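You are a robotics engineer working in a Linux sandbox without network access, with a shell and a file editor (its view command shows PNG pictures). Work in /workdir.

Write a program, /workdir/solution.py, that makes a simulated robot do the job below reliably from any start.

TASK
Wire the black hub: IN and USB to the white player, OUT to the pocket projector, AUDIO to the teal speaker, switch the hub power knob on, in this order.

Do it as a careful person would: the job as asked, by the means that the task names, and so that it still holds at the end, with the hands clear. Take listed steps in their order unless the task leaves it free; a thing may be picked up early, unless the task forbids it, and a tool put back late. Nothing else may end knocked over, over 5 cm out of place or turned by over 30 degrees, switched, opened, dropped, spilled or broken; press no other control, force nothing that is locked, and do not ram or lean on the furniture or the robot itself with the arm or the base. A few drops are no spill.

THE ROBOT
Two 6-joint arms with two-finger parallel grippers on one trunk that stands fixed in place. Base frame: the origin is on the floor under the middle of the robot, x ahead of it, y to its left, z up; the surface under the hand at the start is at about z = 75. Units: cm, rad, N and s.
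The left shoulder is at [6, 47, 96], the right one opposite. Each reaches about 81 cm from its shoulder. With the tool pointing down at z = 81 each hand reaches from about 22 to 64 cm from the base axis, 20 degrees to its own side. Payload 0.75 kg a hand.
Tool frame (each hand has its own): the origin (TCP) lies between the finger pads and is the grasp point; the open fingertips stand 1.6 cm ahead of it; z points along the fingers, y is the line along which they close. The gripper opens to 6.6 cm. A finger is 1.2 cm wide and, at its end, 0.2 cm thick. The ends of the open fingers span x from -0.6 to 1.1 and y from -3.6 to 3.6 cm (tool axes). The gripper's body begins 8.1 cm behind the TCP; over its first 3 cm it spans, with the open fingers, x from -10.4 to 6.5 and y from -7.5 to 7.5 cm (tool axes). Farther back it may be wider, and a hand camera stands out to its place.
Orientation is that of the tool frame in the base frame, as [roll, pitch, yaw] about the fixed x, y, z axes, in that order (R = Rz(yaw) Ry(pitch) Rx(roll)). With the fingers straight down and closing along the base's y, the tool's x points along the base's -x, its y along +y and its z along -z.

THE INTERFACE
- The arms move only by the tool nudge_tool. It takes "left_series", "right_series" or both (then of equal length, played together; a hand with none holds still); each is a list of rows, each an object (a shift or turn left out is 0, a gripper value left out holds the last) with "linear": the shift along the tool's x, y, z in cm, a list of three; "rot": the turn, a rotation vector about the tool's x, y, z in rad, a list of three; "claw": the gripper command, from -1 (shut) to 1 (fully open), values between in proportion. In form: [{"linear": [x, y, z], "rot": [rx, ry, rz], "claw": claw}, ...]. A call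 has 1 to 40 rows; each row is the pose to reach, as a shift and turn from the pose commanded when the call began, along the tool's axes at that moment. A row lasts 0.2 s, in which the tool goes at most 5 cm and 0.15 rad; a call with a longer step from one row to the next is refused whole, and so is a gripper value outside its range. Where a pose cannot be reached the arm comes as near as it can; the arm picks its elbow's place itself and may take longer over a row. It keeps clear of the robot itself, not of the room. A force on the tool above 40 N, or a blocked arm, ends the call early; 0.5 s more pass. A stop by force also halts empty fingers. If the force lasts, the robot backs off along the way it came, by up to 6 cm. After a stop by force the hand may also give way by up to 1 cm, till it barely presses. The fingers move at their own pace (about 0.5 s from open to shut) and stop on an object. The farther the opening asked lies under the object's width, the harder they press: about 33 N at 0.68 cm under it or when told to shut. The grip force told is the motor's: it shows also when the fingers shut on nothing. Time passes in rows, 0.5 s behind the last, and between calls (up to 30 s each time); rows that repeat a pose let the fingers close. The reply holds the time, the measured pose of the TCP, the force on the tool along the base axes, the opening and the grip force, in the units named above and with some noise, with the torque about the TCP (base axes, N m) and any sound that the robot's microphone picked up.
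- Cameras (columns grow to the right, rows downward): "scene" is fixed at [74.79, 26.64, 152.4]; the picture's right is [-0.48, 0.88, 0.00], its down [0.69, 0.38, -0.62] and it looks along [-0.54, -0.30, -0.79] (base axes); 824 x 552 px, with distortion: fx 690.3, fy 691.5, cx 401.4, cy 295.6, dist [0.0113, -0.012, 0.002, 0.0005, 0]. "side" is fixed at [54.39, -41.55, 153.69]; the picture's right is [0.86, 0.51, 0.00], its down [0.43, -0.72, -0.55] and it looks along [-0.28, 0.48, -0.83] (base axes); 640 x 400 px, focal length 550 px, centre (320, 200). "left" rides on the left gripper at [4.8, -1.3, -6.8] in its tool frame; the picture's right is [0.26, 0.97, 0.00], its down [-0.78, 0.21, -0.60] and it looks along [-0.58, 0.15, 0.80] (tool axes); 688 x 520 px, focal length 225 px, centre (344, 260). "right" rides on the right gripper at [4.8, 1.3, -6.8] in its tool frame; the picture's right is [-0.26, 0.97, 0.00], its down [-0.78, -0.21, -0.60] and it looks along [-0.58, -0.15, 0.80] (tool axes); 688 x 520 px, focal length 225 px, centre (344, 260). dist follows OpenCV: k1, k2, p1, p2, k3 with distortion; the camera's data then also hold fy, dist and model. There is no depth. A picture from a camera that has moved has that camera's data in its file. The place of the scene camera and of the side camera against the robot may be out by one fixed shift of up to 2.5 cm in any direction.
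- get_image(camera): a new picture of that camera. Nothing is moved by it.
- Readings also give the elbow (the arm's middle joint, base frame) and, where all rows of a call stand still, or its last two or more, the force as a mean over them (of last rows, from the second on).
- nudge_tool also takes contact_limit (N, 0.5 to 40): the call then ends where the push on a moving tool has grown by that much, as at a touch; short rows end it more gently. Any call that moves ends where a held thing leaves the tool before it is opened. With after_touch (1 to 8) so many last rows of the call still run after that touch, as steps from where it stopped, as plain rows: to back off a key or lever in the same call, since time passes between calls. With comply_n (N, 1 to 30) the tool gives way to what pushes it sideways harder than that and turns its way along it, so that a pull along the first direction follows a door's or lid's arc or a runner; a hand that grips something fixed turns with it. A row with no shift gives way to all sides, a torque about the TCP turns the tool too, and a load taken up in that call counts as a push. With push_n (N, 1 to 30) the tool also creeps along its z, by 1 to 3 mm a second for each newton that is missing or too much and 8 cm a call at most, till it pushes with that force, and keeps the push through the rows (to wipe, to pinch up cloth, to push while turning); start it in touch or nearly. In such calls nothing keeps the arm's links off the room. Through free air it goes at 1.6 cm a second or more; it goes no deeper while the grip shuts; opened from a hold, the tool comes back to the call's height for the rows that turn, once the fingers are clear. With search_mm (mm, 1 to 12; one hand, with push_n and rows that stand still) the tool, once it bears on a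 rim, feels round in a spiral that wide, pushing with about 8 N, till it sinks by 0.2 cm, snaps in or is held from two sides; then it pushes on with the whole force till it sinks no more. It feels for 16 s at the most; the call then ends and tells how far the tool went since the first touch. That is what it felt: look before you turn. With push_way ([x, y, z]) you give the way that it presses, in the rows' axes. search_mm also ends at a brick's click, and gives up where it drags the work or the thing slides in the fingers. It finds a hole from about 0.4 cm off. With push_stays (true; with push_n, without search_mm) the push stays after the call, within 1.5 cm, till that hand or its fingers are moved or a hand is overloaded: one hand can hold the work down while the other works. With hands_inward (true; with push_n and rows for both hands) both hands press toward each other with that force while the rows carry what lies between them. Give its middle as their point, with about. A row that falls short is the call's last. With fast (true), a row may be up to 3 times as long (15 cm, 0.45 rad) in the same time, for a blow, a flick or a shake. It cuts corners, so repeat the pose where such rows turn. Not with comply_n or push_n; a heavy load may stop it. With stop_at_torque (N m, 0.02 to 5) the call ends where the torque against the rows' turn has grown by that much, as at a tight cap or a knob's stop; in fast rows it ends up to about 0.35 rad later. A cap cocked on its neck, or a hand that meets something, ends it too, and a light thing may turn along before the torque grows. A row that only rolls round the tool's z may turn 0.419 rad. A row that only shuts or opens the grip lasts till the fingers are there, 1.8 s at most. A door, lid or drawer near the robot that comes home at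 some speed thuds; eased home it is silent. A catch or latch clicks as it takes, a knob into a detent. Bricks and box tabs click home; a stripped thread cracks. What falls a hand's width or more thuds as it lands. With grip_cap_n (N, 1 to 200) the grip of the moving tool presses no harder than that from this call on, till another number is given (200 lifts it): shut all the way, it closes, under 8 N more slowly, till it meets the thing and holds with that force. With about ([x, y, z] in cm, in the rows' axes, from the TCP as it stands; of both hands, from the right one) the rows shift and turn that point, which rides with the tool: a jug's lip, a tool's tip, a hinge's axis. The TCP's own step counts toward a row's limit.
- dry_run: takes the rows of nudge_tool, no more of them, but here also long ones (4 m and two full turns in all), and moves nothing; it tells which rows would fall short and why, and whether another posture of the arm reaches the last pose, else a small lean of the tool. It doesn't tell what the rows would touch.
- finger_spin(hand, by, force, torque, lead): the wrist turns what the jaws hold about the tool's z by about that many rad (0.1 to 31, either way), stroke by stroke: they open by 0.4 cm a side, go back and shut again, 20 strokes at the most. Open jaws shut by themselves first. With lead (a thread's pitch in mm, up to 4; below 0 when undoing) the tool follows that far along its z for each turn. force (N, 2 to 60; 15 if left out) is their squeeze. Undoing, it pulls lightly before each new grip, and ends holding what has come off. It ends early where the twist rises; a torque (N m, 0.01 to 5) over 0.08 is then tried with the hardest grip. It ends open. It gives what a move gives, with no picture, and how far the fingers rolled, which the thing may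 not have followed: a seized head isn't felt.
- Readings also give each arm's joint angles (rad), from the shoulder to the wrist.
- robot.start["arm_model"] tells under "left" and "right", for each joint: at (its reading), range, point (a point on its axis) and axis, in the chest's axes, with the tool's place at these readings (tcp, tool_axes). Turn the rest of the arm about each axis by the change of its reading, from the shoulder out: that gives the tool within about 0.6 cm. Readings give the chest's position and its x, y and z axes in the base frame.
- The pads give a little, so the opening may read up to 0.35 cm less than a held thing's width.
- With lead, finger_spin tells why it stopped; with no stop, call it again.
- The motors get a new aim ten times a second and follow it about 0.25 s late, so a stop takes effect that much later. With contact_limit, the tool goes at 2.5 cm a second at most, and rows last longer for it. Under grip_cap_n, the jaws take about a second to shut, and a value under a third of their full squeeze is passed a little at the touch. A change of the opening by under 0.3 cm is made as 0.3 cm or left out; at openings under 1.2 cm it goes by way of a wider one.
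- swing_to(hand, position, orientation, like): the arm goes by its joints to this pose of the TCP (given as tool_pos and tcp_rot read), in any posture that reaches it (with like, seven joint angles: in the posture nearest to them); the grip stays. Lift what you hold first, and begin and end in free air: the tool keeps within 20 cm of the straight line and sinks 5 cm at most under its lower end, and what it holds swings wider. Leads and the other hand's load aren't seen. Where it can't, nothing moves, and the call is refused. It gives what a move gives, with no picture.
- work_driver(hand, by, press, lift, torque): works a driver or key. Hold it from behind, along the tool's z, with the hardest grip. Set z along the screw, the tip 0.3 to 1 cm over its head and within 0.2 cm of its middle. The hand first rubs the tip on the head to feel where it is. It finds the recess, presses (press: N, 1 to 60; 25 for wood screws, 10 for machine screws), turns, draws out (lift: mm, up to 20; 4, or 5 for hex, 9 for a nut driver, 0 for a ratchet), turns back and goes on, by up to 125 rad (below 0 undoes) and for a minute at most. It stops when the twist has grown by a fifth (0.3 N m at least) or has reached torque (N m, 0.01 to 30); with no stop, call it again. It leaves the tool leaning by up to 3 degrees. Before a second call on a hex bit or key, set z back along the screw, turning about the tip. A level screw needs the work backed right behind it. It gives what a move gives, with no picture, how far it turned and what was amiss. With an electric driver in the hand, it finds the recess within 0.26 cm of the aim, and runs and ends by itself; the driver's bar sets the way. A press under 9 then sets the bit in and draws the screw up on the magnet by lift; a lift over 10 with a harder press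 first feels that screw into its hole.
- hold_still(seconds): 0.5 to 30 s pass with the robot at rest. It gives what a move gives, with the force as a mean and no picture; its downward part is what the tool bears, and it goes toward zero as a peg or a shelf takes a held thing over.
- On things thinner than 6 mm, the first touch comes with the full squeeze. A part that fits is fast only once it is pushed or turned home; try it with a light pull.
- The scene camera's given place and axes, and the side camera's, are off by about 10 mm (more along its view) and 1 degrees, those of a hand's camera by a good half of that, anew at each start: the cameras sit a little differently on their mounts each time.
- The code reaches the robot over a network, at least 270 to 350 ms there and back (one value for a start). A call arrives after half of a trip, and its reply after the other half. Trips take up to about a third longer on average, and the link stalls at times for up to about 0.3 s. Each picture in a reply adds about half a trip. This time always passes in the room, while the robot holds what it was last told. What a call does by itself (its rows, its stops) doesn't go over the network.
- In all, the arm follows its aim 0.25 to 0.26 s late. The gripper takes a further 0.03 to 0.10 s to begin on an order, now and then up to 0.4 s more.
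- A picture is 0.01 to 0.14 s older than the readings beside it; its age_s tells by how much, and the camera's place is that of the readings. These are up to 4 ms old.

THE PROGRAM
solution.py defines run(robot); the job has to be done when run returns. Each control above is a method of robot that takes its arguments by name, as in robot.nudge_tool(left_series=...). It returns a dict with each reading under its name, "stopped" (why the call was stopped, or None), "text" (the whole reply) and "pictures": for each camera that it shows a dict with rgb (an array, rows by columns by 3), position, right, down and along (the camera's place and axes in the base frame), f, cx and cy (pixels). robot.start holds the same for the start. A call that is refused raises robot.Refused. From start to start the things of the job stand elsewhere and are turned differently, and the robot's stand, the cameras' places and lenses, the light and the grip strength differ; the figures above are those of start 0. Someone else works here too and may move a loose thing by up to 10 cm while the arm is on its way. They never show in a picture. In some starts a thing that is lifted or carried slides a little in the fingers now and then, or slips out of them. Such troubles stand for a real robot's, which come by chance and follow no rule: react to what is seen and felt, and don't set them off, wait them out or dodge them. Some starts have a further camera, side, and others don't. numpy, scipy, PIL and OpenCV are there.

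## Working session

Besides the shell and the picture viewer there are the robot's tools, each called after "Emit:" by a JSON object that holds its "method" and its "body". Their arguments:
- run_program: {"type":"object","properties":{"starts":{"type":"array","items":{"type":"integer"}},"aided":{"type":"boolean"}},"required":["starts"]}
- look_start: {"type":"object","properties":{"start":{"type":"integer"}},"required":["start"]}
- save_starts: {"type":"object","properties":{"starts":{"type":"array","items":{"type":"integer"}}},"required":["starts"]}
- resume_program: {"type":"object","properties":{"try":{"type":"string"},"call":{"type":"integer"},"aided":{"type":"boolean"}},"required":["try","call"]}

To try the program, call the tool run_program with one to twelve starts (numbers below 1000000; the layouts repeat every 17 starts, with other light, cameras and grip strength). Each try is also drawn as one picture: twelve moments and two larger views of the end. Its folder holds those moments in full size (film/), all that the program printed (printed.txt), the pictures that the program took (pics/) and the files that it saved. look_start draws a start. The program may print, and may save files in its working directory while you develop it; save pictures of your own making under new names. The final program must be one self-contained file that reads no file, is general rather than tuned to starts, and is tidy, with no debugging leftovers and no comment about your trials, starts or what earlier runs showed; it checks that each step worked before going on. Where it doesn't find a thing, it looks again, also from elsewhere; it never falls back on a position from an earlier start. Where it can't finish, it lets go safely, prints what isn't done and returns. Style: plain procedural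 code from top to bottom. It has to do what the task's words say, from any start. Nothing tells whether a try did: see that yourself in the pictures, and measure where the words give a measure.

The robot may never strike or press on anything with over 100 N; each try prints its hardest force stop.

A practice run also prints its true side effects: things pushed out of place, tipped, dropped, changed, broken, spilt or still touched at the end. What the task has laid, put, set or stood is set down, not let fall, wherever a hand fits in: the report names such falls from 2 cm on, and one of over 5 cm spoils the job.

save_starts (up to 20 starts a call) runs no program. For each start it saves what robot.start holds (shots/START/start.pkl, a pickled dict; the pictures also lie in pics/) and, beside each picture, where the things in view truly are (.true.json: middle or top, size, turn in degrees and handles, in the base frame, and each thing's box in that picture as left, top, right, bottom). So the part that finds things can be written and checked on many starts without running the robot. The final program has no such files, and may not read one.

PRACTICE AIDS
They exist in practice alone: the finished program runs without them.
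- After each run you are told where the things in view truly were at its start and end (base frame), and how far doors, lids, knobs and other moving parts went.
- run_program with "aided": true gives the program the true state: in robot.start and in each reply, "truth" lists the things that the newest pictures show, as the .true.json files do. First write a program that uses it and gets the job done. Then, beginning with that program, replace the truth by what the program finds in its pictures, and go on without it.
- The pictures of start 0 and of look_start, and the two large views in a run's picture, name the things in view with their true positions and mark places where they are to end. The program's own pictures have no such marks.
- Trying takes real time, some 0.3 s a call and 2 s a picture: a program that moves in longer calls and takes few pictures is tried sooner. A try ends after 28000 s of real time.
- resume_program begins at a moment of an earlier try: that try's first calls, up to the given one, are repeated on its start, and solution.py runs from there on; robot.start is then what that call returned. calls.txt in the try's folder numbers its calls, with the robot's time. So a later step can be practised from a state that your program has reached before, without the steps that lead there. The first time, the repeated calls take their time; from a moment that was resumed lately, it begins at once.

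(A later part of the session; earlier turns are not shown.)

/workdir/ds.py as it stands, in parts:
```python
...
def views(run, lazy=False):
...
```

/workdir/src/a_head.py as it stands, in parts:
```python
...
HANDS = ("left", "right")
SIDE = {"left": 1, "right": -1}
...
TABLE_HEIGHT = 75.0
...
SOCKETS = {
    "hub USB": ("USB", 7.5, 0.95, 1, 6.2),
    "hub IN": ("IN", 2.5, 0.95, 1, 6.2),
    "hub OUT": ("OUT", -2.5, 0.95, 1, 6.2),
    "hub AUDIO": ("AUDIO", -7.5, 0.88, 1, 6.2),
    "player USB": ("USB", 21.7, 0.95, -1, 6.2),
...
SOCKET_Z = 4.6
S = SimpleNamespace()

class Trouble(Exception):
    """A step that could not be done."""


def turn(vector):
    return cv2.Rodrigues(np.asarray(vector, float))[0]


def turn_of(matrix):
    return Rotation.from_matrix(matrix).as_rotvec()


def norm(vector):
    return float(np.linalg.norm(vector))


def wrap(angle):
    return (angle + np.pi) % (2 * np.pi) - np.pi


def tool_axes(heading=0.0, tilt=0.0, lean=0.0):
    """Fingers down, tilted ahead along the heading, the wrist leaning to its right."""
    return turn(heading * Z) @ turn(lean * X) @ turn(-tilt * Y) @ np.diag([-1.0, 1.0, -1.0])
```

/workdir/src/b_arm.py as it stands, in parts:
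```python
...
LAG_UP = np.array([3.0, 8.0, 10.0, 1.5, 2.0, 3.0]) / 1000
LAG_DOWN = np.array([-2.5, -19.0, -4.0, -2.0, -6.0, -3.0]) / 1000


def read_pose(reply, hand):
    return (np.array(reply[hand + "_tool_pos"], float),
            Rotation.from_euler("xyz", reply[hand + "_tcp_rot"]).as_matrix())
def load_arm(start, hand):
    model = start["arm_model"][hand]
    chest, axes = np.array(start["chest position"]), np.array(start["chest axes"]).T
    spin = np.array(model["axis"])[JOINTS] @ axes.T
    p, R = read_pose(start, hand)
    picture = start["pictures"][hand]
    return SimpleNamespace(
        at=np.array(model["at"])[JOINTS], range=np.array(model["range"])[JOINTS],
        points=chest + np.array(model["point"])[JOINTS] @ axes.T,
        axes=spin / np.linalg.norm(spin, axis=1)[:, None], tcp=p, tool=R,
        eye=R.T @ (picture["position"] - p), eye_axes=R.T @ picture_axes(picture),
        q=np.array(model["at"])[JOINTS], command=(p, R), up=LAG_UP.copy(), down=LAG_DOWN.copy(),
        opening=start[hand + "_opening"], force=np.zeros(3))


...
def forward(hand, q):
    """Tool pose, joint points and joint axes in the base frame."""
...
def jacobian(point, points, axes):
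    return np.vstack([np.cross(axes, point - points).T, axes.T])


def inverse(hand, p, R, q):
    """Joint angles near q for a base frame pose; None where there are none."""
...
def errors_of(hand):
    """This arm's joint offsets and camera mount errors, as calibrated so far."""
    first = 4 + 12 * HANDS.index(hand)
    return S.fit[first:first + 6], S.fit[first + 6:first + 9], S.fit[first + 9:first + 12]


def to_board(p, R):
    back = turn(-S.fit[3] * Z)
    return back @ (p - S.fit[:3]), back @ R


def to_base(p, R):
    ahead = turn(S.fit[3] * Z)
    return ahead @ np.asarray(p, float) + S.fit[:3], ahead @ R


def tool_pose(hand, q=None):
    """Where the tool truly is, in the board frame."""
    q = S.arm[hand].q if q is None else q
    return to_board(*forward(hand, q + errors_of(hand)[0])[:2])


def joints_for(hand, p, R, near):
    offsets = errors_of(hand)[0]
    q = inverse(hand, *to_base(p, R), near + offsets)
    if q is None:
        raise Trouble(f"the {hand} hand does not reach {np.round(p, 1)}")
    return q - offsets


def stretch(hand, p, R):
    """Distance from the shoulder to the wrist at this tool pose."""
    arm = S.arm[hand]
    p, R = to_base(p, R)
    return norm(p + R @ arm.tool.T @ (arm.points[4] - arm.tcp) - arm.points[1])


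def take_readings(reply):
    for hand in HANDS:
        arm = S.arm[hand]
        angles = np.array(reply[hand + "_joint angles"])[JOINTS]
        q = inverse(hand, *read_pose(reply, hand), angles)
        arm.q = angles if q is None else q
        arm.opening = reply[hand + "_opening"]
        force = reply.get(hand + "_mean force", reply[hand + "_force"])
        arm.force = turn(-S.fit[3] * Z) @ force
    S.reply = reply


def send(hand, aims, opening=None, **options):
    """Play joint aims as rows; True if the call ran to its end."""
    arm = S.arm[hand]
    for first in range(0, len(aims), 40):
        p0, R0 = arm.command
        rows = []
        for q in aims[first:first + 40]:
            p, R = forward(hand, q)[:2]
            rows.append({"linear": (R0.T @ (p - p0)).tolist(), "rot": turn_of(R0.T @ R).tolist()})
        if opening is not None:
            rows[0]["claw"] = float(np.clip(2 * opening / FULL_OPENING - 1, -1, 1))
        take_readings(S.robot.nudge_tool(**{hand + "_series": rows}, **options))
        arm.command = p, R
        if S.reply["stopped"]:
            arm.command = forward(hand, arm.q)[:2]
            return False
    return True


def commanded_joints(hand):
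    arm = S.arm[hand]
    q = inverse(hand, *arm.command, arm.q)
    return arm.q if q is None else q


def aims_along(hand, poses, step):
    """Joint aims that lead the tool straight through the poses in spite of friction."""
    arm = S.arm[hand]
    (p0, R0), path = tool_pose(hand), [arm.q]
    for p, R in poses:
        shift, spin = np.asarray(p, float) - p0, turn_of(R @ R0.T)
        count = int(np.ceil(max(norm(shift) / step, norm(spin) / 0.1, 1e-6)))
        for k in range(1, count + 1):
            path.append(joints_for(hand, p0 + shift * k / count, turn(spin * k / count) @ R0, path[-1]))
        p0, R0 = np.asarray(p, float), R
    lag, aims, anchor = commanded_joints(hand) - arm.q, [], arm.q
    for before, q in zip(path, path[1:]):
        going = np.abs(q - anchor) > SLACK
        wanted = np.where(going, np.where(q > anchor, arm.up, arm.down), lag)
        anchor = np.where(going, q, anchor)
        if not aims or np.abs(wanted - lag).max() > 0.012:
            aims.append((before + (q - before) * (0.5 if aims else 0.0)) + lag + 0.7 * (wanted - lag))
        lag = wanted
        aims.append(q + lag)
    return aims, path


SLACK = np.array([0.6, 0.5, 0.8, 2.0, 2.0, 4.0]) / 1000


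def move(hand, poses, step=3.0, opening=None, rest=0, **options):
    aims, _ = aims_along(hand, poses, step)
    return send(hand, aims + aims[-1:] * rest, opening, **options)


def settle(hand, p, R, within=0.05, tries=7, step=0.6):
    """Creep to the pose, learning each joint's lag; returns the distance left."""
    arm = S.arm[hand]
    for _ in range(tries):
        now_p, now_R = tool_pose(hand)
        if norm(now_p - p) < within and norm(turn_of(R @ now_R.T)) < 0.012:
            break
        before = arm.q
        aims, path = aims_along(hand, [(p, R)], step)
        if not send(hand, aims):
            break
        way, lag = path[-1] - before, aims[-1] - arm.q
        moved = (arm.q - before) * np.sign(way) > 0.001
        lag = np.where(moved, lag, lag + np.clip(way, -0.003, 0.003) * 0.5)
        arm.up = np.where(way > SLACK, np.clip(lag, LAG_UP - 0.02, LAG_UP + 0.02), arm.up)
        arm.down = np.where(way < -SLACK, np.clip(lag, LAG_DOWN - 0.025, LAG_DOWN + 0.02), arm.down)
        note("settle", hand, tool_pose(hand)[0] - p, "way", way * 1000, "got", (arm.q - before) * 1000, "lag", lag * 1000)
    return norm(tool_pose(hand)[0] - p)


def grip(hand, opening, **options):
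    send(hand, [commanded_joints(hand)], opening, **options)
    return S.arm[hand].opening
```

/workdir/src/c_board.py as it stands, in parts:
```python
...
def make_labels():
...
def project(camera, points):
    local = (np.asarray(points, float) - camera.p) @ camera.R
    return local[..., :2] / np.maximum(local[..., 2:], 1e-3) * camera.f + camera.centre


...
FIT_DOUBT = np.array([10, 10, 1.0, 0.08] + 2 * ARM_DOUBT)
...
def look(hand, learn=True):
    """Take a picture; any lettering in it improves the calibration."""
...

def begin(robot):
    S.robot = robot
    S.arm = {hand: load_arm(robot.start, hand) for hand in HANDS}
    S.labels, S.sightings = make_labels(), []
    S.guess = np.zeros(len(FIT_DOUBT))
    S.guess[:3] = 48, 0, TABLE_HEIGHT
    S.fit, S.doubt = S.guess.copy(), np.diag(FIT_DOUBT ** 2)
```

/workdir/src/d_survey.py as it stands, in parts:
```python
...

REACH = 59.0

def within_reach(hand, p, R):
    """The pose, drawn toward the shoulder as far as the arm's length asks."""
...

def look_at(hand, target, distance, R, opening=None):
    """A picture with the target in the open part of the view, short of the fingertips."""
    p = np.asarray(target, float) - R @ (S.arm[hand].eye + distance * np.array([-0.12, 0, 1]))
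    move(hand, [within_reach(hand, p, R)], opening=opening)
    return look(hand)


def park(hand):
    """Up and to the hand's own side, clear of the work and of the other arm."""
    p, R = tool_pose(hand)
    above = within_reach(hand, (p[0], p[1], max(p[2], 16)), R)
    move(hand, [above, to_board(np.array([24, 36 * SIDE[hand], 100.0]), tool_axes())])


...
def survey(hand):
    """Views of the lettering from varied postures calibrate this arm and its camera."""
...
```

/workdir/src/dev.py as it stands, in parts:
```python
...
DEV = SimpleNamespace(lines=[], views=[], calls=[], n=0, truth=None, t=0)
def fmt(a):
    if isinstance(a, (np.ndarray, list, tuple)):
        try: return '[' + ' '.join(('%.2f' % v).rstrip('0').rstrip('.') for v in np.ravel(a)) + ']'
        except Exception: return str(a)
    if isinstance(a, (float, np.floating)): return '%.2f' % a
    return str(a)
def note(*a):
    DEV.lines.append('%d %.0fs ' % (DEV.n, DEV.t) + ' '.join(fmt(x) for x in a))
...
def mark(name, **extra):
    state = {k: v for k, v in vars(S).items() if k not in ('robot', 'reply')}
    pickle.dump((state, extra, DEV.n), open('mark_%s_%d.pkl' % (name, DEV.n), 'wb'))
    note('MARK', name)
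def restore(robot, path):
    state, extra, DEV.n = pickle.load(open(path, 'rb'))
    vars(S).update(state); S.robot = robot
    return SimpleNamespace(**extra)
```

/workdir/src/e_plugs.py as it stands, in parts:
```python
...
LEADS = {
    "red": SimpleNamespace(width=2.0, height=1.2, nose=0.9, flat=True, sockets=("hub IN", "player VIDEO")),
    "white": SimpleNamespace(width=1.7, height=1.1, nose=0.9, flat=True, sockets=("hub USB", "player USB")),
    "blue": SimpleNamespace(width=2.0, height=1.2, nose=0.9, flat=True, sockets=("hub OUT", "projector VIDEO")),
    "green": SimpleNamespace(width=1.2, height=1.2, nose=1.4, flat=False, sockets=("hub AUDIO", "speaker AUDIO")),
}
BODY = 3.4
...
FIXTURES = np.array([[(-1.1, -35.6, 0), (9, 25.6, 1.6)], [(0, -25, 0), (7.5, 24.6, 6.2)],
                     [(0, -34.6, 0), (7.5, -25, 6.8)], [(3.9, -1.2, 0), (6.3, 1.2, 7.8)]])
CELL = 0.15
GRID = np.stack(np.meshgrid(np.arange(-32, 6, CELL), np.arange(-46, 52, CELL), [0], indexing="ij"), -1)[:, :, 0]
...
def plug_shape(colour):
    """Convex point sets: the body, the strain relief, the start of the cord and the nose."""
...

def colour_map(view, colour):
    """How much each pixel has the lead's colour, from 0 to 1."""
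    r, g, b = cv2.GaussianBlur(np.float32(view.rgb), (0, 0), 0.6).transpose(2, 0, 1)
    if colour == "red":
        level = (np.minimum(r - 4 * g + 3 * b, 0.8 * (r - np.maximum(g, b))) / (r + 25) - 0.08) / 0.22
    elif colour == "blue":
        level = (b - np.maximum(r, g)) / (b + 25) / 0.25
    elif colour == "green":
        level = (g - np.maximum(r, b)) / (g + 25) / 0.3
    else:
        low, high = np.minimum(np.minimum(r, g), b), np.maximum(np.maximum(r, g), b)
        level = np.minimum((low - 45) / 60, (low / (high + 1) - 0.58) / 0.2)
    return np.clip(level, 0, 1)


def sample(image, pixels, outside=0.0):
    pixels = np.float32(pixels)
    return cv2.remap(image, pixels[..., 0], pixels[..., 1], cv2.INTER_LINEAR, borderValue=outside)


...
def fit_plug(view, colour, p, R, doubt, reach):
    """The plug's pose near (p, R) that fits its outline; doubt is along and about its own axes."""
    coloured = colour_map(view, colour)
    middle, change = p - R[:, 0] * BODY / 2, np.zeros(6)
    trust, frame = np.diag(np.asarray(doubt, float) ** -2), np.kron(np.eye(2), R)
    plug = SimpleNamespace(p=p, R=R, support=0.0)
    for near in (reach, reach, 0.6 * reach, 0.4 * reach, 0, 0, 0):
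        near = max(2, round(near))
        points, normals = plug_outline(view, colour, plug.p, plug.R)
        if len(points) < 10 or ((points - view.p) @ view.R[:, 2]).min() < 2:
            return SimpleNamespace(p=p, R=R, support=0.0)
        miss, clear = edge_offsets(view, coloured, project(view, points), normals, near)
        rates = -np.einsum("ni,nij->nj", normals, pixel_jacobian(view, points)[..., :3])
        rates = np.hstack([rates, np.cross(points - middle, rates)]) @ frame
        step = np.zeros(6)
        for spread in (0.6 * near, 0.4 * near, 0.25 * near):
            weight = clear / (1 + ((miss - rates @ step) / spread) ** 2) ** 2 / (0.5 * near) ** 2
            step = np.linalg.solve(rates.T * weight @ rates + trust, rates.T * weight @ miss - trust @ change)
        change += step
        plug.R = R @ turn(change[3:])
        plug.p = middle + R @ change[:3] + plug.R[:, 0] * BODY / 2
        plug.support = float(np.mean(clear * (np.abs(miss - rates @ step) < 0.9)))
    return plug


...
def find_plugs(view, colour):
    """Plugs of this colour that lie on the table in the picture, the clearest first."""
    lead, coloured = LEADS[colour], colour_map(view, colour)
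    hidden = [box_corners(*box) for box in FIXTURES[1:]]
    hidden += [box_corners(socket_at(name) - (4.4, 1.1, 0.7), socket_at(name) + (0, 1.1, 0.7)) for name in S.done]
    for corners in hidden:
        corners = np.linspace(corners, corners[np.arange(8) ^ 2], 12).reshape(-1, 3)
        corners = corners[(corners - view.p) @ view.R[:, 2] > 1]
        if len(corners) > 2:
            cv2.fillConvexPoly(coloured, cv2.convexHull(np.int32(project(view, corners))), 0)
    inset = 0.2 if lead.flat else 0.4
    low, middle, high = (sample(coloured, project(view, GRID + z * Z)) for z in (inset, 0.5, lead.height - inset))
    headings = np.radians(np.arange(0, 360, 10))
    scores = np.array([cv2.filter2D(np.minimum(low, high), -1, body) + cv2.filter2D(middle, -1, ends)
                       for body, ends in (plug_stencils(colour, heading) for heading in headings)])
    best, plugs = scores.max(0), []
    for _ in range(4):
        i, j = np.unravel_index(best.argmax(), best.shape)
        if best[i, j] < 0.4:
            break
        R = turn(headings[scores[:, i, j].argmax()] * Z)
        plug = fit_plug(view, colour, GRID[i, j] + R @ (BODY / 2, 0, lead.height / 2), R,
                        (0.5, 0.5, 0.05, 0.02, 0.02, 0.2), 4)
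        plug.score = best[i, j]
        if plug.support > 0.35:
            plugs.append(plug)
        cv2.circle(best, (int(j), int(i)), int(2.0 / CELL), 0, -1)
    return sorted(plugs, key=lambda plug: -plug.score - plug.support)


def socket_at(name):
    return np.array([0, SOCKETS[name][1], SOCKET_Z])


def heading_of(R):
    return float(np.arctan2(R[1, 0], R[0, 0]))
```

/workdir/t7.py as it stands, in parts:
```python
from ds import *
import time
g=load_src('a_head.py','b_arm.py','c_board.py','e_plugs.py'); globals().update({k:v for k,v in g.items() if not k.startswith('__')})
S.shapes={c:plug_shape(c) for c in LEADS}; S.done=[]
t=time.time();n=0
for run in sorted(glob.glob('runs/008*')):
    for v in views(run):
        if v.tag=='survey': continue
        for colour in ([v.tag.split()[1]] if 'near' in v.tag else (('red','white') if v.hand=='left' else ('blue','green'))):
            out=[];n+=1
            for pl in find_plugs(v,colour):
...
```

View /workdir/v/a.png

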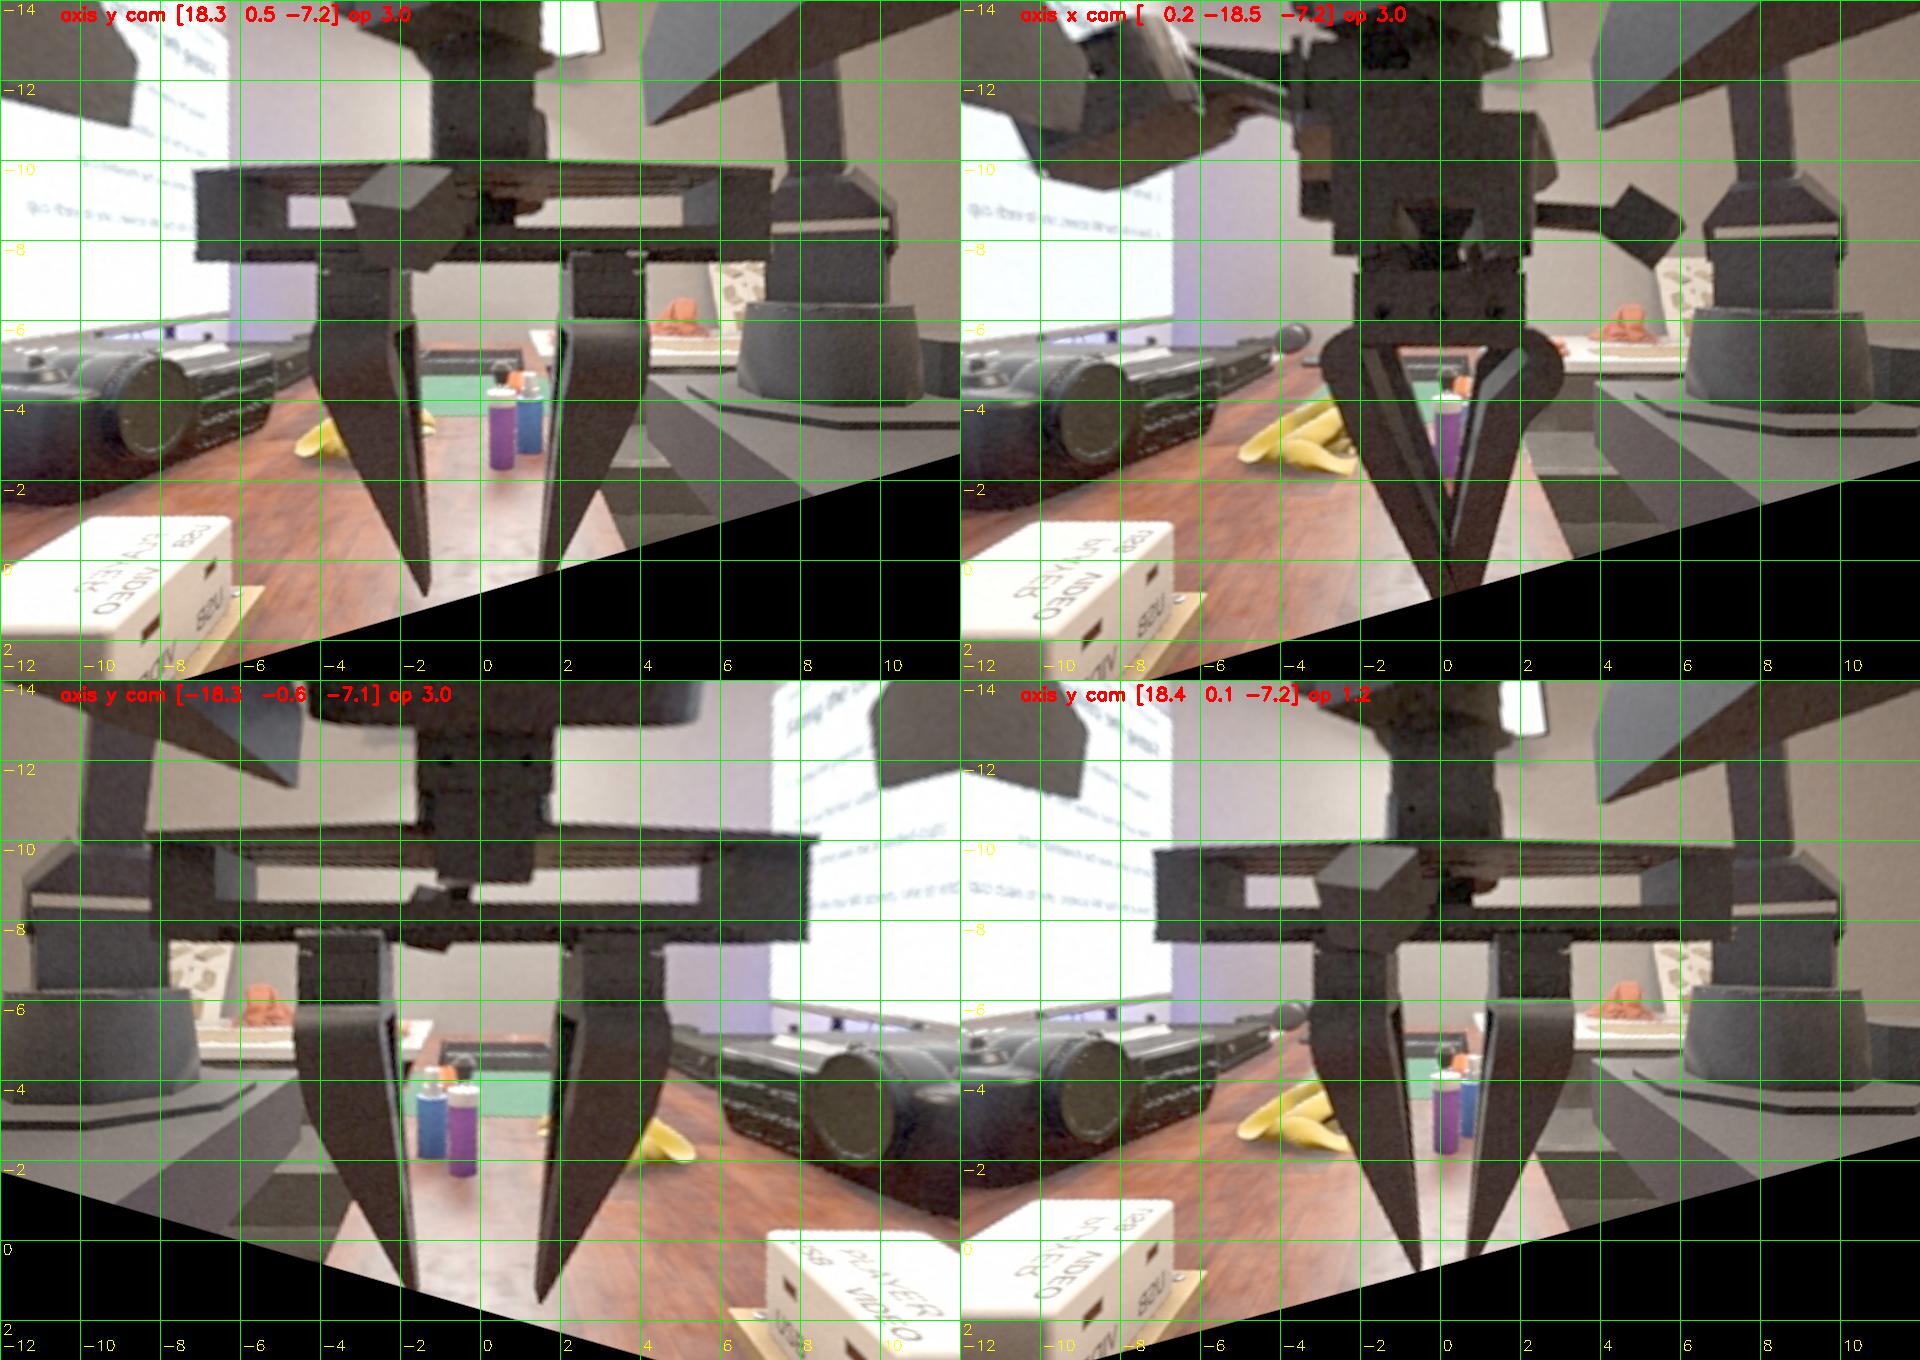

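```bash
cd /workdir; python3 - <<'EOF'
import pickle
d=pickle.load(open('runs/007_start0/dev.pkl','rb'))
for n,kw,r in d['calls']:
    if 'snap' in r['text']: print({k:v for k,v in r.items() if k not in('truth','text') and not k.startswith(('left','right','chest'))})
s=open('src/e_plugs.py').read()
s=s.replace('''def colour_map(view, colour):
    """How much each pixel has the lead's colour, from 0 to 1."""''','''def colour_map(view, colour, distance):
    """How much each pixel has the lead's colour, from 0 to 1; the plug is about that far off."""''')
s=s.replace('''        level = np.minimum((low - 45) / 60, (low / (high + 1) - 0.58) / 0.2)
''','''        glare = cv2.morphologyEx(low, cv2.MORPH_OPEN, np.ones((int(3.2 * view.f / distance),) * 2, np.uint8))
        level = np.minimum((low - np.maximum(glare + 12, 45)) / np.clip(140 - 0.6 * glare, 25, 60),
                           (low / (high + 1) - 0.58) / 0.2)
''')
s=s.replace("    coloured = colour_map(view, colour)\n    middle","    coloured = colour_map(view, colour, max(norm(p - view.p) - 1.5, 5))\n    middle")
s=s.replace("lead, coloured = LEADS[colour], colour_map(view, colour)","lead, coloured = LEADS[colour], colour_map(view, colour, max(view.p[2] - 1, 5))")
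a=s.index("        plug = fit_plug(view, colour, GRID"); b=s.index("def socket_at")
s=s[:a]+'''        plug = max((fit_plug(view, colour, GRID[i, j] + R @ (BODY / 2 - back, 0, lead.height / 2), R,
                             (0.5, 0.5, 0.05, 0.02, 0.02, 0.2), 4) for back in (0, 0.55)), key=lambda fit: fit.support)
        if plug.support > 0.35:
            plugs.append(plug)
        cv2.circle(best, (int(j), int(i)), int(2.0 / CELL), 0, -1)
    plugs.sort(key=lambda plug: -plug.support)
    return [plug for k, plug in enumerate(plugs) if all(apart(plug, better) for better in plugs[:k])]


def apart(plug, other):
    offset = other.R.T @ (plug.p - plug.R[:, 0] * BODY / 2 - other.p)
    return abs(offset[1]) > 0.9 or not -BODY - 2.5 < offset[0] < 1.5


'''+s[b:]
open('src/e_plugs.py','w').write(s)
s=open('src/b_arm.py').read()
s=s.replace('''def take_readings(reply):''','''def within_reach(hand, p, R, limit):
    """The pose, drawn toward the shoulder as far as the arm's length asks."""
    p = np.asarray(p, float)
    shoulder = to_board(S.arm[hand].points[1], R)[0]
    for _ in range(4):
        way = (shoulder - p) * [1, 1, 0]
        p = p + way / norm(way) * max(0, stretch(hand, p, R) - limit)
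    return p, R


def reaches(hand, p, R):
    """Whether the arm gets to this pose from its usual posture, with room in every joint."""
    if stretch(hand, p, R) > REACH:
        return False
    arm = S.arm[hand]
    q, (p0, R0) = arm.at, tool_pose(hand, arm.at)
    for share in (0.25, 0.5, 0.75, 1):
        pose = within_reach(hand, p0 + (p - p0) * share, turn(turn_of(R @ R0.T) * share) @ R0, REACH)
        q = inverse(hand, *to_base(*pose), q)
        if q is None:
            return False
    q = q - errors_of(hand)[0]
    return bool((q > arm.range[:, 0] + 0.12).all() and (q < arm.range[:, 1] - 0.12).all() and q[4] > 0.25)


def take_readings(reply):''')
s=s.replace('''            path.append(joints_for(hand, p0 + shift * k / count, turn(spin * k / count) @ R0, path[-1]))''','''            pose = within_reach(hand, p0 + shift * k / count, turn(spin * k / count) @ R0, REACH + 0.6)
            path.append(joints_for(hand, *pose, path[-1]))''')
s=s.replace('''LAG_DOWN = np.array([-2.5, -19.0, -4.0, -2.0, -6.0, -3.0]) / 1000
''','''LAG_DOWN = np.array([-2.5, -19.0, -4.0, -2.0, -6.0, -3.0]) / 1000
SLACK = np.array([0.6, 0.5, 0.8, 2.0, 2.0, 4.0]) / 1000
STIFFNESS = np.array([63.0, 210.0, 220.0, 60.0, 110.0, 11.0])
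REACH = 59.2
''').replace('''SLACK = np.array([0.6, 0.5, 0.8, 2.0, 2.0, 4.0]) / 1000


def move''','def move')
s=s.replace('''command=(p, R), up=LAG_UP.copy(), down=LAG_DOWN.copy(),''','''command=(p, R), lost=False,''')
s=s.replace("arm.up, arm.down), lag)","LAG_UP, LAG_DOWN), lag)")
s=s.replace('''            arm.command = forward(hand, arm.q)[:2]
            return False''','''            arm.command, arm.lost = forward(hand, arm.q)[:2], True
            return False''')
s=s.replace("    S.reply = reply\n","    S.reply = reply\n    S.snapped = S.snapped or \"snap\" in reply[\"text\"]\n")
a=s.index('def settle'); b=s.index('def grip')
s=s[:a]+'''def glide(hand, p, R, way, distances):
    """Close in on the pose along one direction, steering out the drift; returns the aim's correction."""
    correction = np.zeros(3)
    for k, distance in enumerate(distances):
        target = p - way * distance
        aims, _ = aims_along(hand, [(target + correction, R)], 1.0)
        if not send(hand, aims[:-1] + [creeping_aim(hand, target + correction, R, way)]):
            raise Miss(f"the {hand} hand was stopped")
        error = tool_pose(hand)[0] - target
        correction = np.clip(correction - (0.6 if k else 0.4) * error, -0.8, 0.8)
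        note('glide', distance, error, correction)
    return correction


def creeping_aim(hand, p, R, way, force=(0, 0, 0), point=None):
    """Joint aims for a pose reached along this way, with the force at that point on top."""
    q = joints_for(hand, p, R, S.arm[hand].q)
    rising = np.clip((joints_for(hand, p + 0.1 * way, R, q) - q) / 0.001, -1, 1)
    _, _, points, axes = forward(hand, q + errors_of(hand)[0])
    levers = jacobian(to_base(p if point is None else point, R)[0], points, axes)[:3] / 100
    strain = np.clip(levers.T @ turn(S.fit[3] * Z) @ force / STIFFNESS, -0.11, 0.11)
    return q + (LAG_UP + LAG_DOWN + (LAG_UP - LAG_DOWN) * rising) / 2 + strain


def regain(hand):
    """After a stop the commanded pose is not known; in free air, command a known one."""
    arm = S.arm[hand]
    if arm.lost:
        p, R = forward(hand, arm.q)[:2]
        take_readings(S.robot.swing_to(hand=hand, position=p.tolist(), like=S.reply[hand + "_joint angles"],
                                       orientation=Rotation.from_matrix(R).as_euler("xyz").tolist()))
        arm.command, arm.lost = (p, R), False
        note('regained', 1000 * (commanded_joints(hand) - arm.q))


'''+s[b:]
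s=s.replace("    return send(hand, aims + aims[-1:] * rest, opening, **options)","    return send(hand, aims + aims[-1:] * rest, opening, **options)")
open('src/b_arm.py','w').write(s)
s=open('src/a_head.py').read()
s=s.replace('''class Trouble(Exception):
    """A step that could not be done."""
''','''class Trouble(Exception):
    """A step that could not be done."""


class Miss(Trouble):
    """An attempt that failed and may be made again."""
''')
open('src/a_head.py','w').write(s)
s=open('src/d_survey.py').read()
a=s.index('REACH = 59'); b=s.index('def look_at')
s=s[:a]+s[b:]
s=s.replace("move(hand, [within_reach(hand, p, R)], opening=opening)","move(hand, [within_reach(hand, p, R, REACH - 1)], opening=opening)")
s=s.replace("above = within_reach(hand, (p[0], p[1], max(p[2], 16)), R)\n    move(hand, [above,","move(hand, [((p[0], p[1], max(p[2], 16)), R),")
open('src/d_survey.py','w').write(s)
s=open('src/c_board.py').read()
s=s[:s.index('\n\ndef begin')]
open('src/c_board.py','w').write(s+'\n')
EOF
cat > src/f_job.py <<'EOF'


# ---------------------------------------------------------------- planning a grip

PAD = np.array([0.3, 0, 1.15])
TILTS = np.radians([25, 30, 35, 18, 10, 40])
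CARRY_HEIGHT = 9.0


def hand_points(hand, opening):
    """Points on the outside of the fingers, the rail and the camera, in the tool frame."""
    profile = ((1.6, -0.1, 1.1, 0.25), (0, -0.7, 1.2, 0.7), (-1, -1.2, 1.4, 1.0), (-2, -1.8, 1.7, 1.5),
               (-3, -2.3, 2.1, 1.95), (-4, -2.8, 2.9, 2.35), (-5, -2.9, 3.0, 2.65), (-6, -2.2, 2.2, 2.7))
    points = [(x, side * (opening / 2 + thick), z) for z, *xs, thick in profile for x in xs for side in (-1, 1)]
    points += [(x, y, -7.6) for x in (-2.6, 2.4) for y in np.linspace(-7.5, 7.5, 11)]
    return np.array(points + [(x, -SIDE[hand] * y, z) for x, z in ((5.2, -7.2), (6.2, -8.3)) for y in (0, 3.2)])


def seated_box(name):
    return socket_at(name) - (4.4, 1.0, 0.6), socket_at(name) + (0, 1.0, 0.6)


def clearance(hand, p, R, opening):
    """Distance from the hand to the devices and to the plugs that are in."""
    points = (hand_points(hand, opening) @ R.T + p)[:, None]
    boxes = np.array(list(FIXTURES) + [seated_box(name) for name in S.done])
    return np.maximum(boxes[:, 0] - points, points - boxes[:, 1]).max(2).min()


def grip_pose(colour, plug, style):
    """Tool pose with the pads on the plug's sides and the fingertips just above what it lies on."""
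    lead = LEADS[colour]
    R = tool_axes(heading_of(plug.R) + np.pi * style.reversed, style.tilt, style.lean)
    p = plug.p - plug.R[:, 0] * style.back - R @ PAD
    tips = hand_points(style.hand, lead.width + 1.0)[:4] @ R.T
    p[2] = max(plug.p[2] - lead.height / 2 - 0.3, 0) + 0.08 - tips[:, 2].min()
    sideways = R[:, 1] * [1, 1, 0]
    return p + sideways * ((plug.p - p) @ R[:, 1]) / (sideways @ R[:, 1]), R


def grip_styles(colour, plug, hands, back, reverse=(False,)):
    """The ways in which a hand can take this plug, the plainest first."""
    for lean in (0, 0.08, -0.08, 0.18, -0.18, 0.35, -0.35):
        for hand in hands:
            for tilt in TILTS:
                for flip in reverse:
                    style = SimpleNamespace(hand=hand, tilt=tilt, lean=lean, back=back, reversed=flip)
                    p, R = grip_pose(colour, plug, style)
                    if clearance(hand, p, R, LEADS[colour].width + 1.0) > 0.15 and reaches(hand, p, R):
                        yield style


def hold_of(colour, plug, p, R):
    """The plug's pose in the tool frame, once the pads have squared and centred it."""
    along = R.T @ plug.R[:, 0] * [1, 0, 1]
    along /= norm(along)
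    across = Y * np.sign((R.T @ np.cross(Z, plug.R[:, 0]))[1])
    return SimpleNamespace(p=R.T @ (plug.p - p) * [1, 0, 1], R=np.array([along, across, np.cross(along, across)]).T)


def carrying(hold, p, R):
    """Tool pose that puts the held plug at this pose."""
    tool = R @ hold.R.T
    return p - tool @ hold.p, tool


def seated_pose(colour, hand, hold, socket):
    """Tool pose with the held plug home in the socket; None if that is out of reach."""
    for roll in (0,) if LEADS[colour].flat else (0, 0.15, 0.3, 0.45):
        pose = carrying(hold, socket_at(socket), turn(-roll * SIDE[hand] * X))
        if reaches(hand, *pose):
            return pose
    return None


def direct_style(colour, plug, hands, socket, back):
    """A grip with which one hand brings the plug from where it lies into the socket."""
    for style in grip_styles(colour, plug, hands, back):
        if seated_pose(colour, style.hand, hold_of(colour, plug, *grip_pose(colour, plug, style)), socket):
            return style
    return None


# ---------------------------------------------------------------- taking a plug

def use(hand):
    """Only one hand is over the work at a time."""
    if S.working not in (None, hand):
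        park(S.working)
    S.working = hand


def search(colour, hands):
    """Look over the table from one place after another till a loose plug of this lead shows."""
    for hand in hands:
        use(hand)
        side = SIDE[hand]
        for x, y, distance, heading, tilt in ((-11, 19, 30, -0.26, -0.15), (-8, 8, 22, -0.26, 0.1),
                                              (-17, 22, 22, 0.4, 0), (-7, 28, 22, -0.8, 0.1), (-17, 4, 22, -0.26, -0.1)):
            view = look_at(hand, (x, y * side, 0), distance, tool_axes(heading * side, tilt), 2.0)
            plugs = find_plugs(view, colour)
            note('search', colour, [(plug.p.round(1).tolist(), round(np.degrees(heading_of(plug.R))), round(plug.support, 2)) for plug in plugs])
            plugs = [plug for plug in plugs if plug.support > 0.5]
            if plugs:
                return plugs[:2]
    raise Trouble(f"no loose plug of the {colour} lead is in sight")


def take(colour, plug, style):
    """Close in on the plug under the hand's camera and grip it; returns its pose in the tool frame."""
    hand, lead = style.hand, LEADS[colour]
    use(hand)
    for _ in range(3):
        p, R = grip_pose(colour, plug, style)
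        above = p - R[:, 2] * 5.5
        move(hand, [(above + 4 * Z, R), (above, R)], opening=lead.width + 1.0)
        DEV.tag = 'near'
        seen = [fit for fit in find_plugs(look(hand), colour) if fit.support > 0.45]
        if not seen:
            raise Miss("the plug is not where it was")
        before, plug = plug, min(seen, key=lambda fit: norm(fit.p - plug.p))
        note('near', plug.p, np.degrees(heading_of(plug.R)), plug.support, 'moved', plug.p - before.p); truth_note(colour, plug)
        if norm(plug.p - before.p) < 1.0 and plug.R[:, 0] @ before.R[:, 0] > 0.97:
            break
        if clearance(hand, *grip_pose(colour, plug, style), lead.width + 1.0) < 0.1 or \
                not reaches(hand, *grip_pose(colour, plug, style)):
            raise Miss("the plug has moved")
    p, R = grip_pose(colour, plug, style)
    glide(hand, p, R, R[:, 2], (2.2, 1.2, 0.5, 0))
    DEV.tag = 'down'
    plug = fit_plug(look(hand), colour, plug.p, plug.R, (0.3, 0.3, 0.05, 0.02, 0.03, 0.1), 8)
    note('down', plug.p, plug.support); truth_note(colour, plug)
    if plug.support < 0.3:
        raise Miss("the plug is not between the fingers")
    opening = grip(hand, 0)
    if not lead.width - 0.4 < opening < lead.width + 0.12:
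        raise Miss(f"the fingers closed to {opening:.2f} cm")
    p, R = tool_pose(hand)
    hold = hold_of(colour, plug, p, R)
    DEV.tag = 'gripped'
    view = look(hand)
    p, R = tool_pose(hand)
    plug = fit_plug(view, colour, p + R @ hold.p, R @ hold.R, (0.3, 0.15, 0.03, 0.012, 0.015, 0.015), 6)
    free = fit_plug(view, colour, plug.p, plug.R, (0.5, 0.1, 0.5, 0.012, 0.25, 0.015), 4)
    note('gripped', opening, 'prior', hold.p, 'fit', R.T @ (plug.p - p), np.degrees(turn_of(hold.R.T @ R.T @ plug.R)), plug.support,
         'free', plug.R.T @ (free.p - plug.p), np.degrees(turn_of(plug.R.T @ free.R)), free.support); truth_note(colour, plug)
    hold = SimpleNamespace(p=R.T @ (plug.p - p), R=R.T @ plug.R)
    DEV.views[-1]['hold'] = vars(hold); DEV.views[-1]['colour'] = colour
    if not move(hand, [(p + (CARRY_HEIGHT - plug.p[2]) * Z, R)], step=1.5):
        raise Miss("the plug was lost on the way up")
    return hold


def check_hold(colour, hand, hold):
    """Look at the held plug; returns its pose in the tool frame as it is now."""
    DEV.tag = 'held'
    view = look(hand)
    if S.arm[hand].opening < LEADS[colour].width - 0.45:
        raise Miss("the plug slipped out")
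    p, R = tool_pose(hand)
    plug = SimpleNamespace(p=p + R @ hold.p, R=R @ hold.R)
    free = fit_plug(view, colour, plug.p, plug.R, (0.5, 0.1, 0.5, 0.012, 0.25, 0.015), 8)
    DEV.views[-1]['hold'] = vars(hold); DEV.views[-1]['colour'] = colour
    note('held', 'free', plug.R.T @ (free.p - plug.p), np.degrees(turn_of(plug.R.T @ free.R)), free.support); truth_note(colour, plug)
    if norm(free.p - plug.p) > 0.25 and free.support > 0.4:
        return SimpleNamespace(p=R.T @ (free.p - p), R=R.T @ free.R)
    return hold


def let_go(hand, opening):
    """Open the fingers and draw them back and up."""
    grip(hand, opening)
    p, R = tool_pose(hand)
    move(hand, [(p - R[:, 2] * 2.5 + 1.5 * Z, R)], step=1.0)
    regain(hand)


# ---------------------------------------------------------------- plugging in

def press(hand, pose, correction, point, force):
    """Lean on the plug with this force; returns how far it is from home."""
    p, R = pose
    short = p[0] - tool_pose(hand)[0][0]
    aim = p + correction + (0.08 - short) * X
    send(hand, [creeping_aim(hand, aim, R, X, force, point)] * 3)
    error = tool_pose(hand)[0] - p
    note('press', force, error, 'F', S.arm[hand].force)
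    return -error[0]


def plug_in(colour, hand, hold, socket):
    lead, point = LEADS[colour], socket_at(socket)
    p, R = seated_pose(colour, hand, hold, socket) or carrying(hold, point, np.eye(3))
    if not move(hand, [(p + (-lead.nose - 1.5, 0, CARRY_HEIGHT - SOCKET_Z), R)], step=2.0):
        raise Miss("the plug was lost on the way")
    for dy, dz in ((0, 0), (0, 0), (0, 0.12), (0, -0.12), (0.12, 0), (-0.12, 0)):
        hold = check_hold(colour, hand, hold)
        p, R = pose = seated_pose(colour, hand, hold, socket) or carrying(hold, point, np.eye(3))
        p += (0, dy, dz)
        if not move(hand, [(p - (lead.nose + 1.3) * X, R)], step=1.0):
            raise Miss("the plug was lost on the way")
        hold = check_hold(colour, hand, hold)
        correction = glide(hand, p, R, X, lead.nose + np.array([0.9, 0.65, 0.45, 0.27, 0.1]))
        S.snapped = False
        for force in (3, 6, 9, 9, 13, 17, 20, 23, 26, 29, 29):
            short = press(hand, pose, correction, point, force * X)
            if S.snapped or short < 0.03 or (force > 8 and short > lead.nose - 0.14):
                break
        note('RESULT', colour, socket, 'snap' if S.snapped else 'NO', force, short, (dy, dz))
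        now = tool_pose(hand)
        send(hand, [creeping_aim(hand, now[0] + correction, R, X, share * force * X * (not S.arm[hand].lost), point) for share in (0.6, 0.3, 0)])
        if S.snapped or short < 0.12:
            let_go(hand, lead.width + 1.0)
            return
        move(hand, [(p - (lead.nose + 1.3) * X, R)], step=0.5)
    raise Miss(f"the plug did not go into {socket}")


def is_seated(view, colour, socket):
    plug = max((fit_plug(view, colour, socket_at(socket) - out * X, np.eye(3), (0.4, 0.04, 0.04, 0.02, 0.1, 0.02), 4)
                for out in (0, 0.5)), key=lambda fit: fit.support)
    note('seated', socket, plug.p - socket_at(socket), np.degrees(turn_of(plug.R)), plug.support); truth_note(colour, plug)
    return plug.support > 0.3 and plug.p[0] > -0.3


def lay_down(colour, hand, hold, spot, heading):
    """Set the held plug flat on the table."""
    p, R = carrying(hold, np.array([*spot, LEADS[colour].height / 2 + 0.1]), turn(heading * Z))
    move(hand, [(p + (CARRY_HEIGHT - 0.7) * Z, R)], step=2.0)
    move(hand, [(p + 1.5 * Z, R)], step=1.5)
    glide(hand, p, R, -Z, (0.6, 0))
    let_go(hand, LEADS[colour].width + 1.0)


def relocate(colour, plug, hands, socket, back):
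    """Move a plug that no hand can bring to its socket to a place from where one can."""
    for style in grip_styles(colour, plug, hands, back, (False, True)):
        hold = hold_of(colour, plug, *grip_pose(colour, plug, style))
        for x, dy, heading in ((-10, -5, 0), (-10, 5, 0), (-13, -6, -0.8), (-13, 6, 0.8), (-12, -6, -1.5), (-12, 6, 1.5)):
            spot = SimpleNamespace(p=np.array([x, SOCKETS[socket][1] + dy, LEADS[colour].height / 2]), R=turn(heading * Z))
            if reaches(style.hand, *carrying(hold, spot.p, spot.R)) and direct_style(colour, spot, hands, socket, back):
                note('RELOCATE', vars(style), spot.p, heading)
                return lay_down(colour, style.hand, take(colour, plug, style), spot.p[:2], heading)
    raise Miss("no hand can take the plug where it lies")


def connect(colour, attempt):
    """Bring one loose plug of this lead into one of its free sockets."""
    sockets = [name for name in LEADS[colour].sockets if name not in S.done]
    hands = HANDS if SOCKETS[sockets[0]][1] > 0 else HANDS[::-1]
    back = (1.5, 2.1, 1.1)[attempt % 3]
    DEV.tag = 'search'
    plugs = sorted(search(colour, hands if S.working != hands[1] or attempt == 0 else hands[::-1]), key=lambda plug: -plug.p[0])
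    for plug in plugs:
        for socket in sockets:
            style = direct_style(colour, plug, hands, socket, back)
            if style:
                note('PLAN', colour, socket, style.hand, np.degrees([style.tilt, style.lean]), style.back)
                plug_in(colour, style.hand, take(colour, plug, style), socket)
                DEV.tag = 'seated'
                if not is_seated(look(style.hand), colour, socket):
                    raise Miss(f"the plug does not sit in {socket}")
                S.done.append(socket)
                return
    relocate(colour, plugs[0], hands, sockets[0], back)


def back_off(hand):
    """Leave whatever is in the fingers on the table and draw back."""
    p, R = tool_pose(hand)
    if 0.3 < S.arm[hand].opening and S.reply[hand + "_grasp_force"] > 5 and p[2] > 3.5:
        spot = np.array([min(p[0], -9), p[1], p[2]])
        move(hand, [(spot, R)], step=1.0)
        spot[2] = 0.35 - (hand_points(hand, 2.0)[:4] @ R.T)[:, 2].min()
        move(hand, [(spot, R)], step=1.0)
    let_go(hand, 3.2)


def wire(colour):
    for attempt in range(10):
        if all(name in S.done for name in LEADS[colour].sockets):
            return
        mark(colour)
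        try:
            connect(colour, S.misses)
            S.misses = 0
        except Miss as miss:
            note('MISS', colour, miss); print(colour, miss)
            S.misses += 1
            back_off(S.working)
        p, R = tool_pose(S.working)
        move(S.working, [((p[0], p[1], max(p[2], 14)), R)])
    raise Trouble(f"the {colour} lead is not plugged in")


# ---------------------------------------------------------------- the knob

KNOB = np.array([5.1, 0, 7.8])
KNOB_ON = -np.pi / 4


def pointer_angle(view):
    """Direction of the red mark on the knob's top; None if it does not show."""
    angles = np.radians(np.arange(-180, 180, 2))
    spokes = np.stack([np.cos(angles), np.sin(angles), 0 * angles], -1)[:, None] * np.linspace(0.45, 1.0, 8)[:, None]
    red = sample(colour_map(view, "red", 10), project(view, KNOB + spokes)).mean(1)
    if red.max() < 0.25:
        return None
    near = np.abs(wrap(angles - angles[red.argmax()])) < 0.5
    return float(np.angle((red * near) @ np.exp(1j * angles)))


def knob_pose(heading, tilt):
    R = tool_axes(heading, tilt)
    p = KNOB - R @ (0.35, 0, 0.8)
    p[2] = 6.45 - (hand_points("left", 2.4)[:4] @ R.T)[:, 2].min()
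    return p, R


def knob_stroke():
    """The hand, tilt and headings of the widest turn that an arm can make at the knob."""
    for half in (0.85, 0.6, 0.45, 0.3):
        for tilt in np.radians([20, 26, 32, 38]):
            for hand in HANDS:
                way = KNOB - to_board(S.arm[hand].points[1], np.eye(3))[0]
                heading = np.arctan2(way[1], way[0])
                if all(reaches(hand, *knob_pose(heading + end, tilt)) for end in (half, -half)):
                    return hand, tilt, heading, half
    raise Trouble("no hand reaches the knob")


def switch_on():
    hand, tilt, heading, half = knob_stroke()
    use(hand)
    for _ in range(7):
        DEV.tag = 'knob'
        angle = pointer_angle(look_at(hand, KNOB, 15, tool_axes(heading, 0.45), 4.0))
        note('knob', hand, np.degrees([tilt, heading, half]), None if angle is None else np.degrees(angle), [t.get('now') for t in DEV.truth or [] if 'knob' in t['name']])
        if angle is None:
            continue
        left = wrap(angle - KNOB_ON)
        if left < 0.07:
            return
        sweep = min(left + 0.07, 2 * half)
        p, R = knob_pose(heading + sweep / 2, tilt)
        move(hand, [(p - R[:, 2] * 4, R)])
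        glide(hand, p, R, R[:, 2], (1.5, 0.6, 0))
        if grip(hand, 0) > 2.0:
            move(hand, [knob_pose(heading + sweep * share, tilt) for share in np.linspace(0.5, -0.5, 20)[1:]], rest=1)
            note('turned', S.reply[hand + '_ft_torque'], S.arm[hand].force)
        let_go(hand, 4.0)
    raise Trouble("the knob is not at ON")


def begin(robot):
    S.robot, S.reply = robot, robot.start
    S.arm = {hand: load_arm(robot.start, hand) for hand in HANDS}
    S.labels, S.sightings = make_labels(), []
    S.shapes = {colour: plug_shape(colour) for colour in LEADS}
    S.guess = np.zeros(len(FIT_DOUBT))
    S.guess[:3] = 48, 0, TABLE_HEIGHT
    S.fit, S.doubt = S.guess.copy(), np.diag(FIT_DOUBT ** 2)
    S.done, S.working, S.snapped, S.misses = [], None, False, 0


def run(robot):
    if RESUME:
        restore(robot, RESUME); S.reply = robot.start
    else:
        begin(robot)
        park("left")
        for hand in HANDS[::-1]:
            use(hand)
            DEV.tag = 'survey'
            survey(hand)
    for colour in LEADS:
        wire(colour)
    mark('knob')
    switch_on()
    park(S.working)
EOF
cat >> src/dev.py <<'EOF'

def truth_note(colour, plug):
    if not DEV.truth: return
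    if not hasattr(S, 'knob'): S.knob = [u for u in S.robot.start['truth'] if 'knob' in u['name']][0]['centre']
    c = plug.p + plug.R[:, 0] * (LEADS[colour].nose - 4.4) / 2
    ts = [(np.array(t['centre']) - [S.knob[0] - 5.0, S.knob[1], 75], t) for t in DEV.truth if t['name'].startswith(colour) and t['name'].endswith('plug')]
    if ts:
        t = min(ts, key=lambda t: norm(t[0] - c))
        DEV.lines[-1] += ' || est-true ' + fmt(c - t[0]) + ' yaw %d tilt %s' % (t[1]['yaw'] + 90, t[1].get('tilt'))
RESUME = None
EOF
cat > mk.sh <<'EOF'
#!/bin/bash
cd /workdir/src; cat a_head.py b_arm.py c_board.py d_survey.py e_plugs.py f_job.py $X dev.py > ../solution.py
if [ -n "$1" ]; then echo "RESUME = '$(ls /workdir/runs/$1)'" >> ../solution.py; fi
python3 -m py_compile ../solution.py
EOF
./mk.sh; python3 t7.py | grep -E "white|green" | cut -c1-110 | awk 'NR%3==0'
```

```text
{'stopped': None, 'time_s': 138.7, 'heard': 'snap'}Traceback (most recent call last):
  File "/workdir/t7.py", line 14, in <module>
    out.append('%.2f/%.2f %s %d'%(pl.score,pl.support,(pl.R.T@(c-tr[1]))[:2],np.degrees(wrap(heading_of(pl.R)-tr[2]))))
                                  ^^^^^^^^
AttributeError: 'types.SimpleNamespace' object has no attribute 'score'
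```

Emit:
{"method": "run_program", "body": {"starts": [0], "aided": true}}

```text
start 0: the program ran to its end; ended at 731 s after 462 calls; force stops 0; side effects: none; picture: runs/010_start0/film.png
truly, at the start (base frame, cm): red video lead middle [35.3, 9.6, 75.3]; red video plug middle [42.0, 20.7, 75.6], turned -22.0 degrees; red video plug middle [38.1, 22.3, 75.6], turned -22.0 degrees; white power lead middle [25.7, 12.5, 75.2]; white power plug middle [32.2, 23.8, 75.5], turned -21.0 degrees; white power plug middle [28.2, 25.3, 75.5], turned -21.0 degrees; blue video lead middle [40.1, -4.0, 75.3]; blue video plug middle [43.2, -16.7, 75.6], turned -176.0 degrees; blue video plug middle [39.0, -17.0, 75.6], turned -176.0 degrees; green audio lead middle [26.8, -8.6, 75.3]; green audio plug middle [33.5, -20.1, 75.6], turned -159.0 degrees; green audio plug middle [29.6, -21.6, 75.6], turned -159.0 degrees; hub power knob middle [52.0, 4.0, 82.0], turned to 0.0 degrees (shut 0.0, open 90.0); video lead plug middle [62.0, -7.0, 75.5], turned 0.0 degrees
truly, at the end (base frame, cm): red video lead middle [32.8, 13.0, 77.4]; red video plug middle [45.0, 6.5, 79.6], turned -90.0 degrees; red video plug middle [45.0, 20.2, 79.6], turned -88.0 degrees; white power lead middle [32.7, 18.5, 77.5]; white power plug middle [45.0, 11.5, 79.6], turned -91.0 degrees; white power plug middle [44.9, 25.7, 79.6], turned -90.0 degrees; blue video lead middle [32.9, -6.0, 77.3]; blue video plug middle [45.0, 1.5, 79.6], turned -90.0 degrees; blue video plug middle [45.0, -13.5, 79.6], turned -90.0 degrees; green audio lead middle [33.8, -14.9, 77.5]; green audio plug middle [45.3, -3.5, 79.6], turned -90.0 degrees; green audio plug middle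 [45.3, -26.5, 79.6], turned -90.0 degrees; hub power knob middle [52.0, 4.0, 82.0], turned to 90.0 degrees (shut 0.0, open 90.0); purple swab tube middle [32.5, 57.5, 78.7], turned -90.0 degrees; yellow cloth middle [45.9, 65.7, 76.6], its own corners [[45.9, 75.2, 75.1], [40.9, 67.6, 75.1], [41.4, 59.1, 76.1], [53.3, 69.7, 75.3]], 32% lying open
truly, parts that move: hub power knob turns from 0 (shut) to 90 (open) degrees: 0 at the start, 0 to 90 on the way, 90 at the end
white the plug is not between the fingers
white the plug is not between the fingers
white the plug is not between the fingers
cpu 36
```

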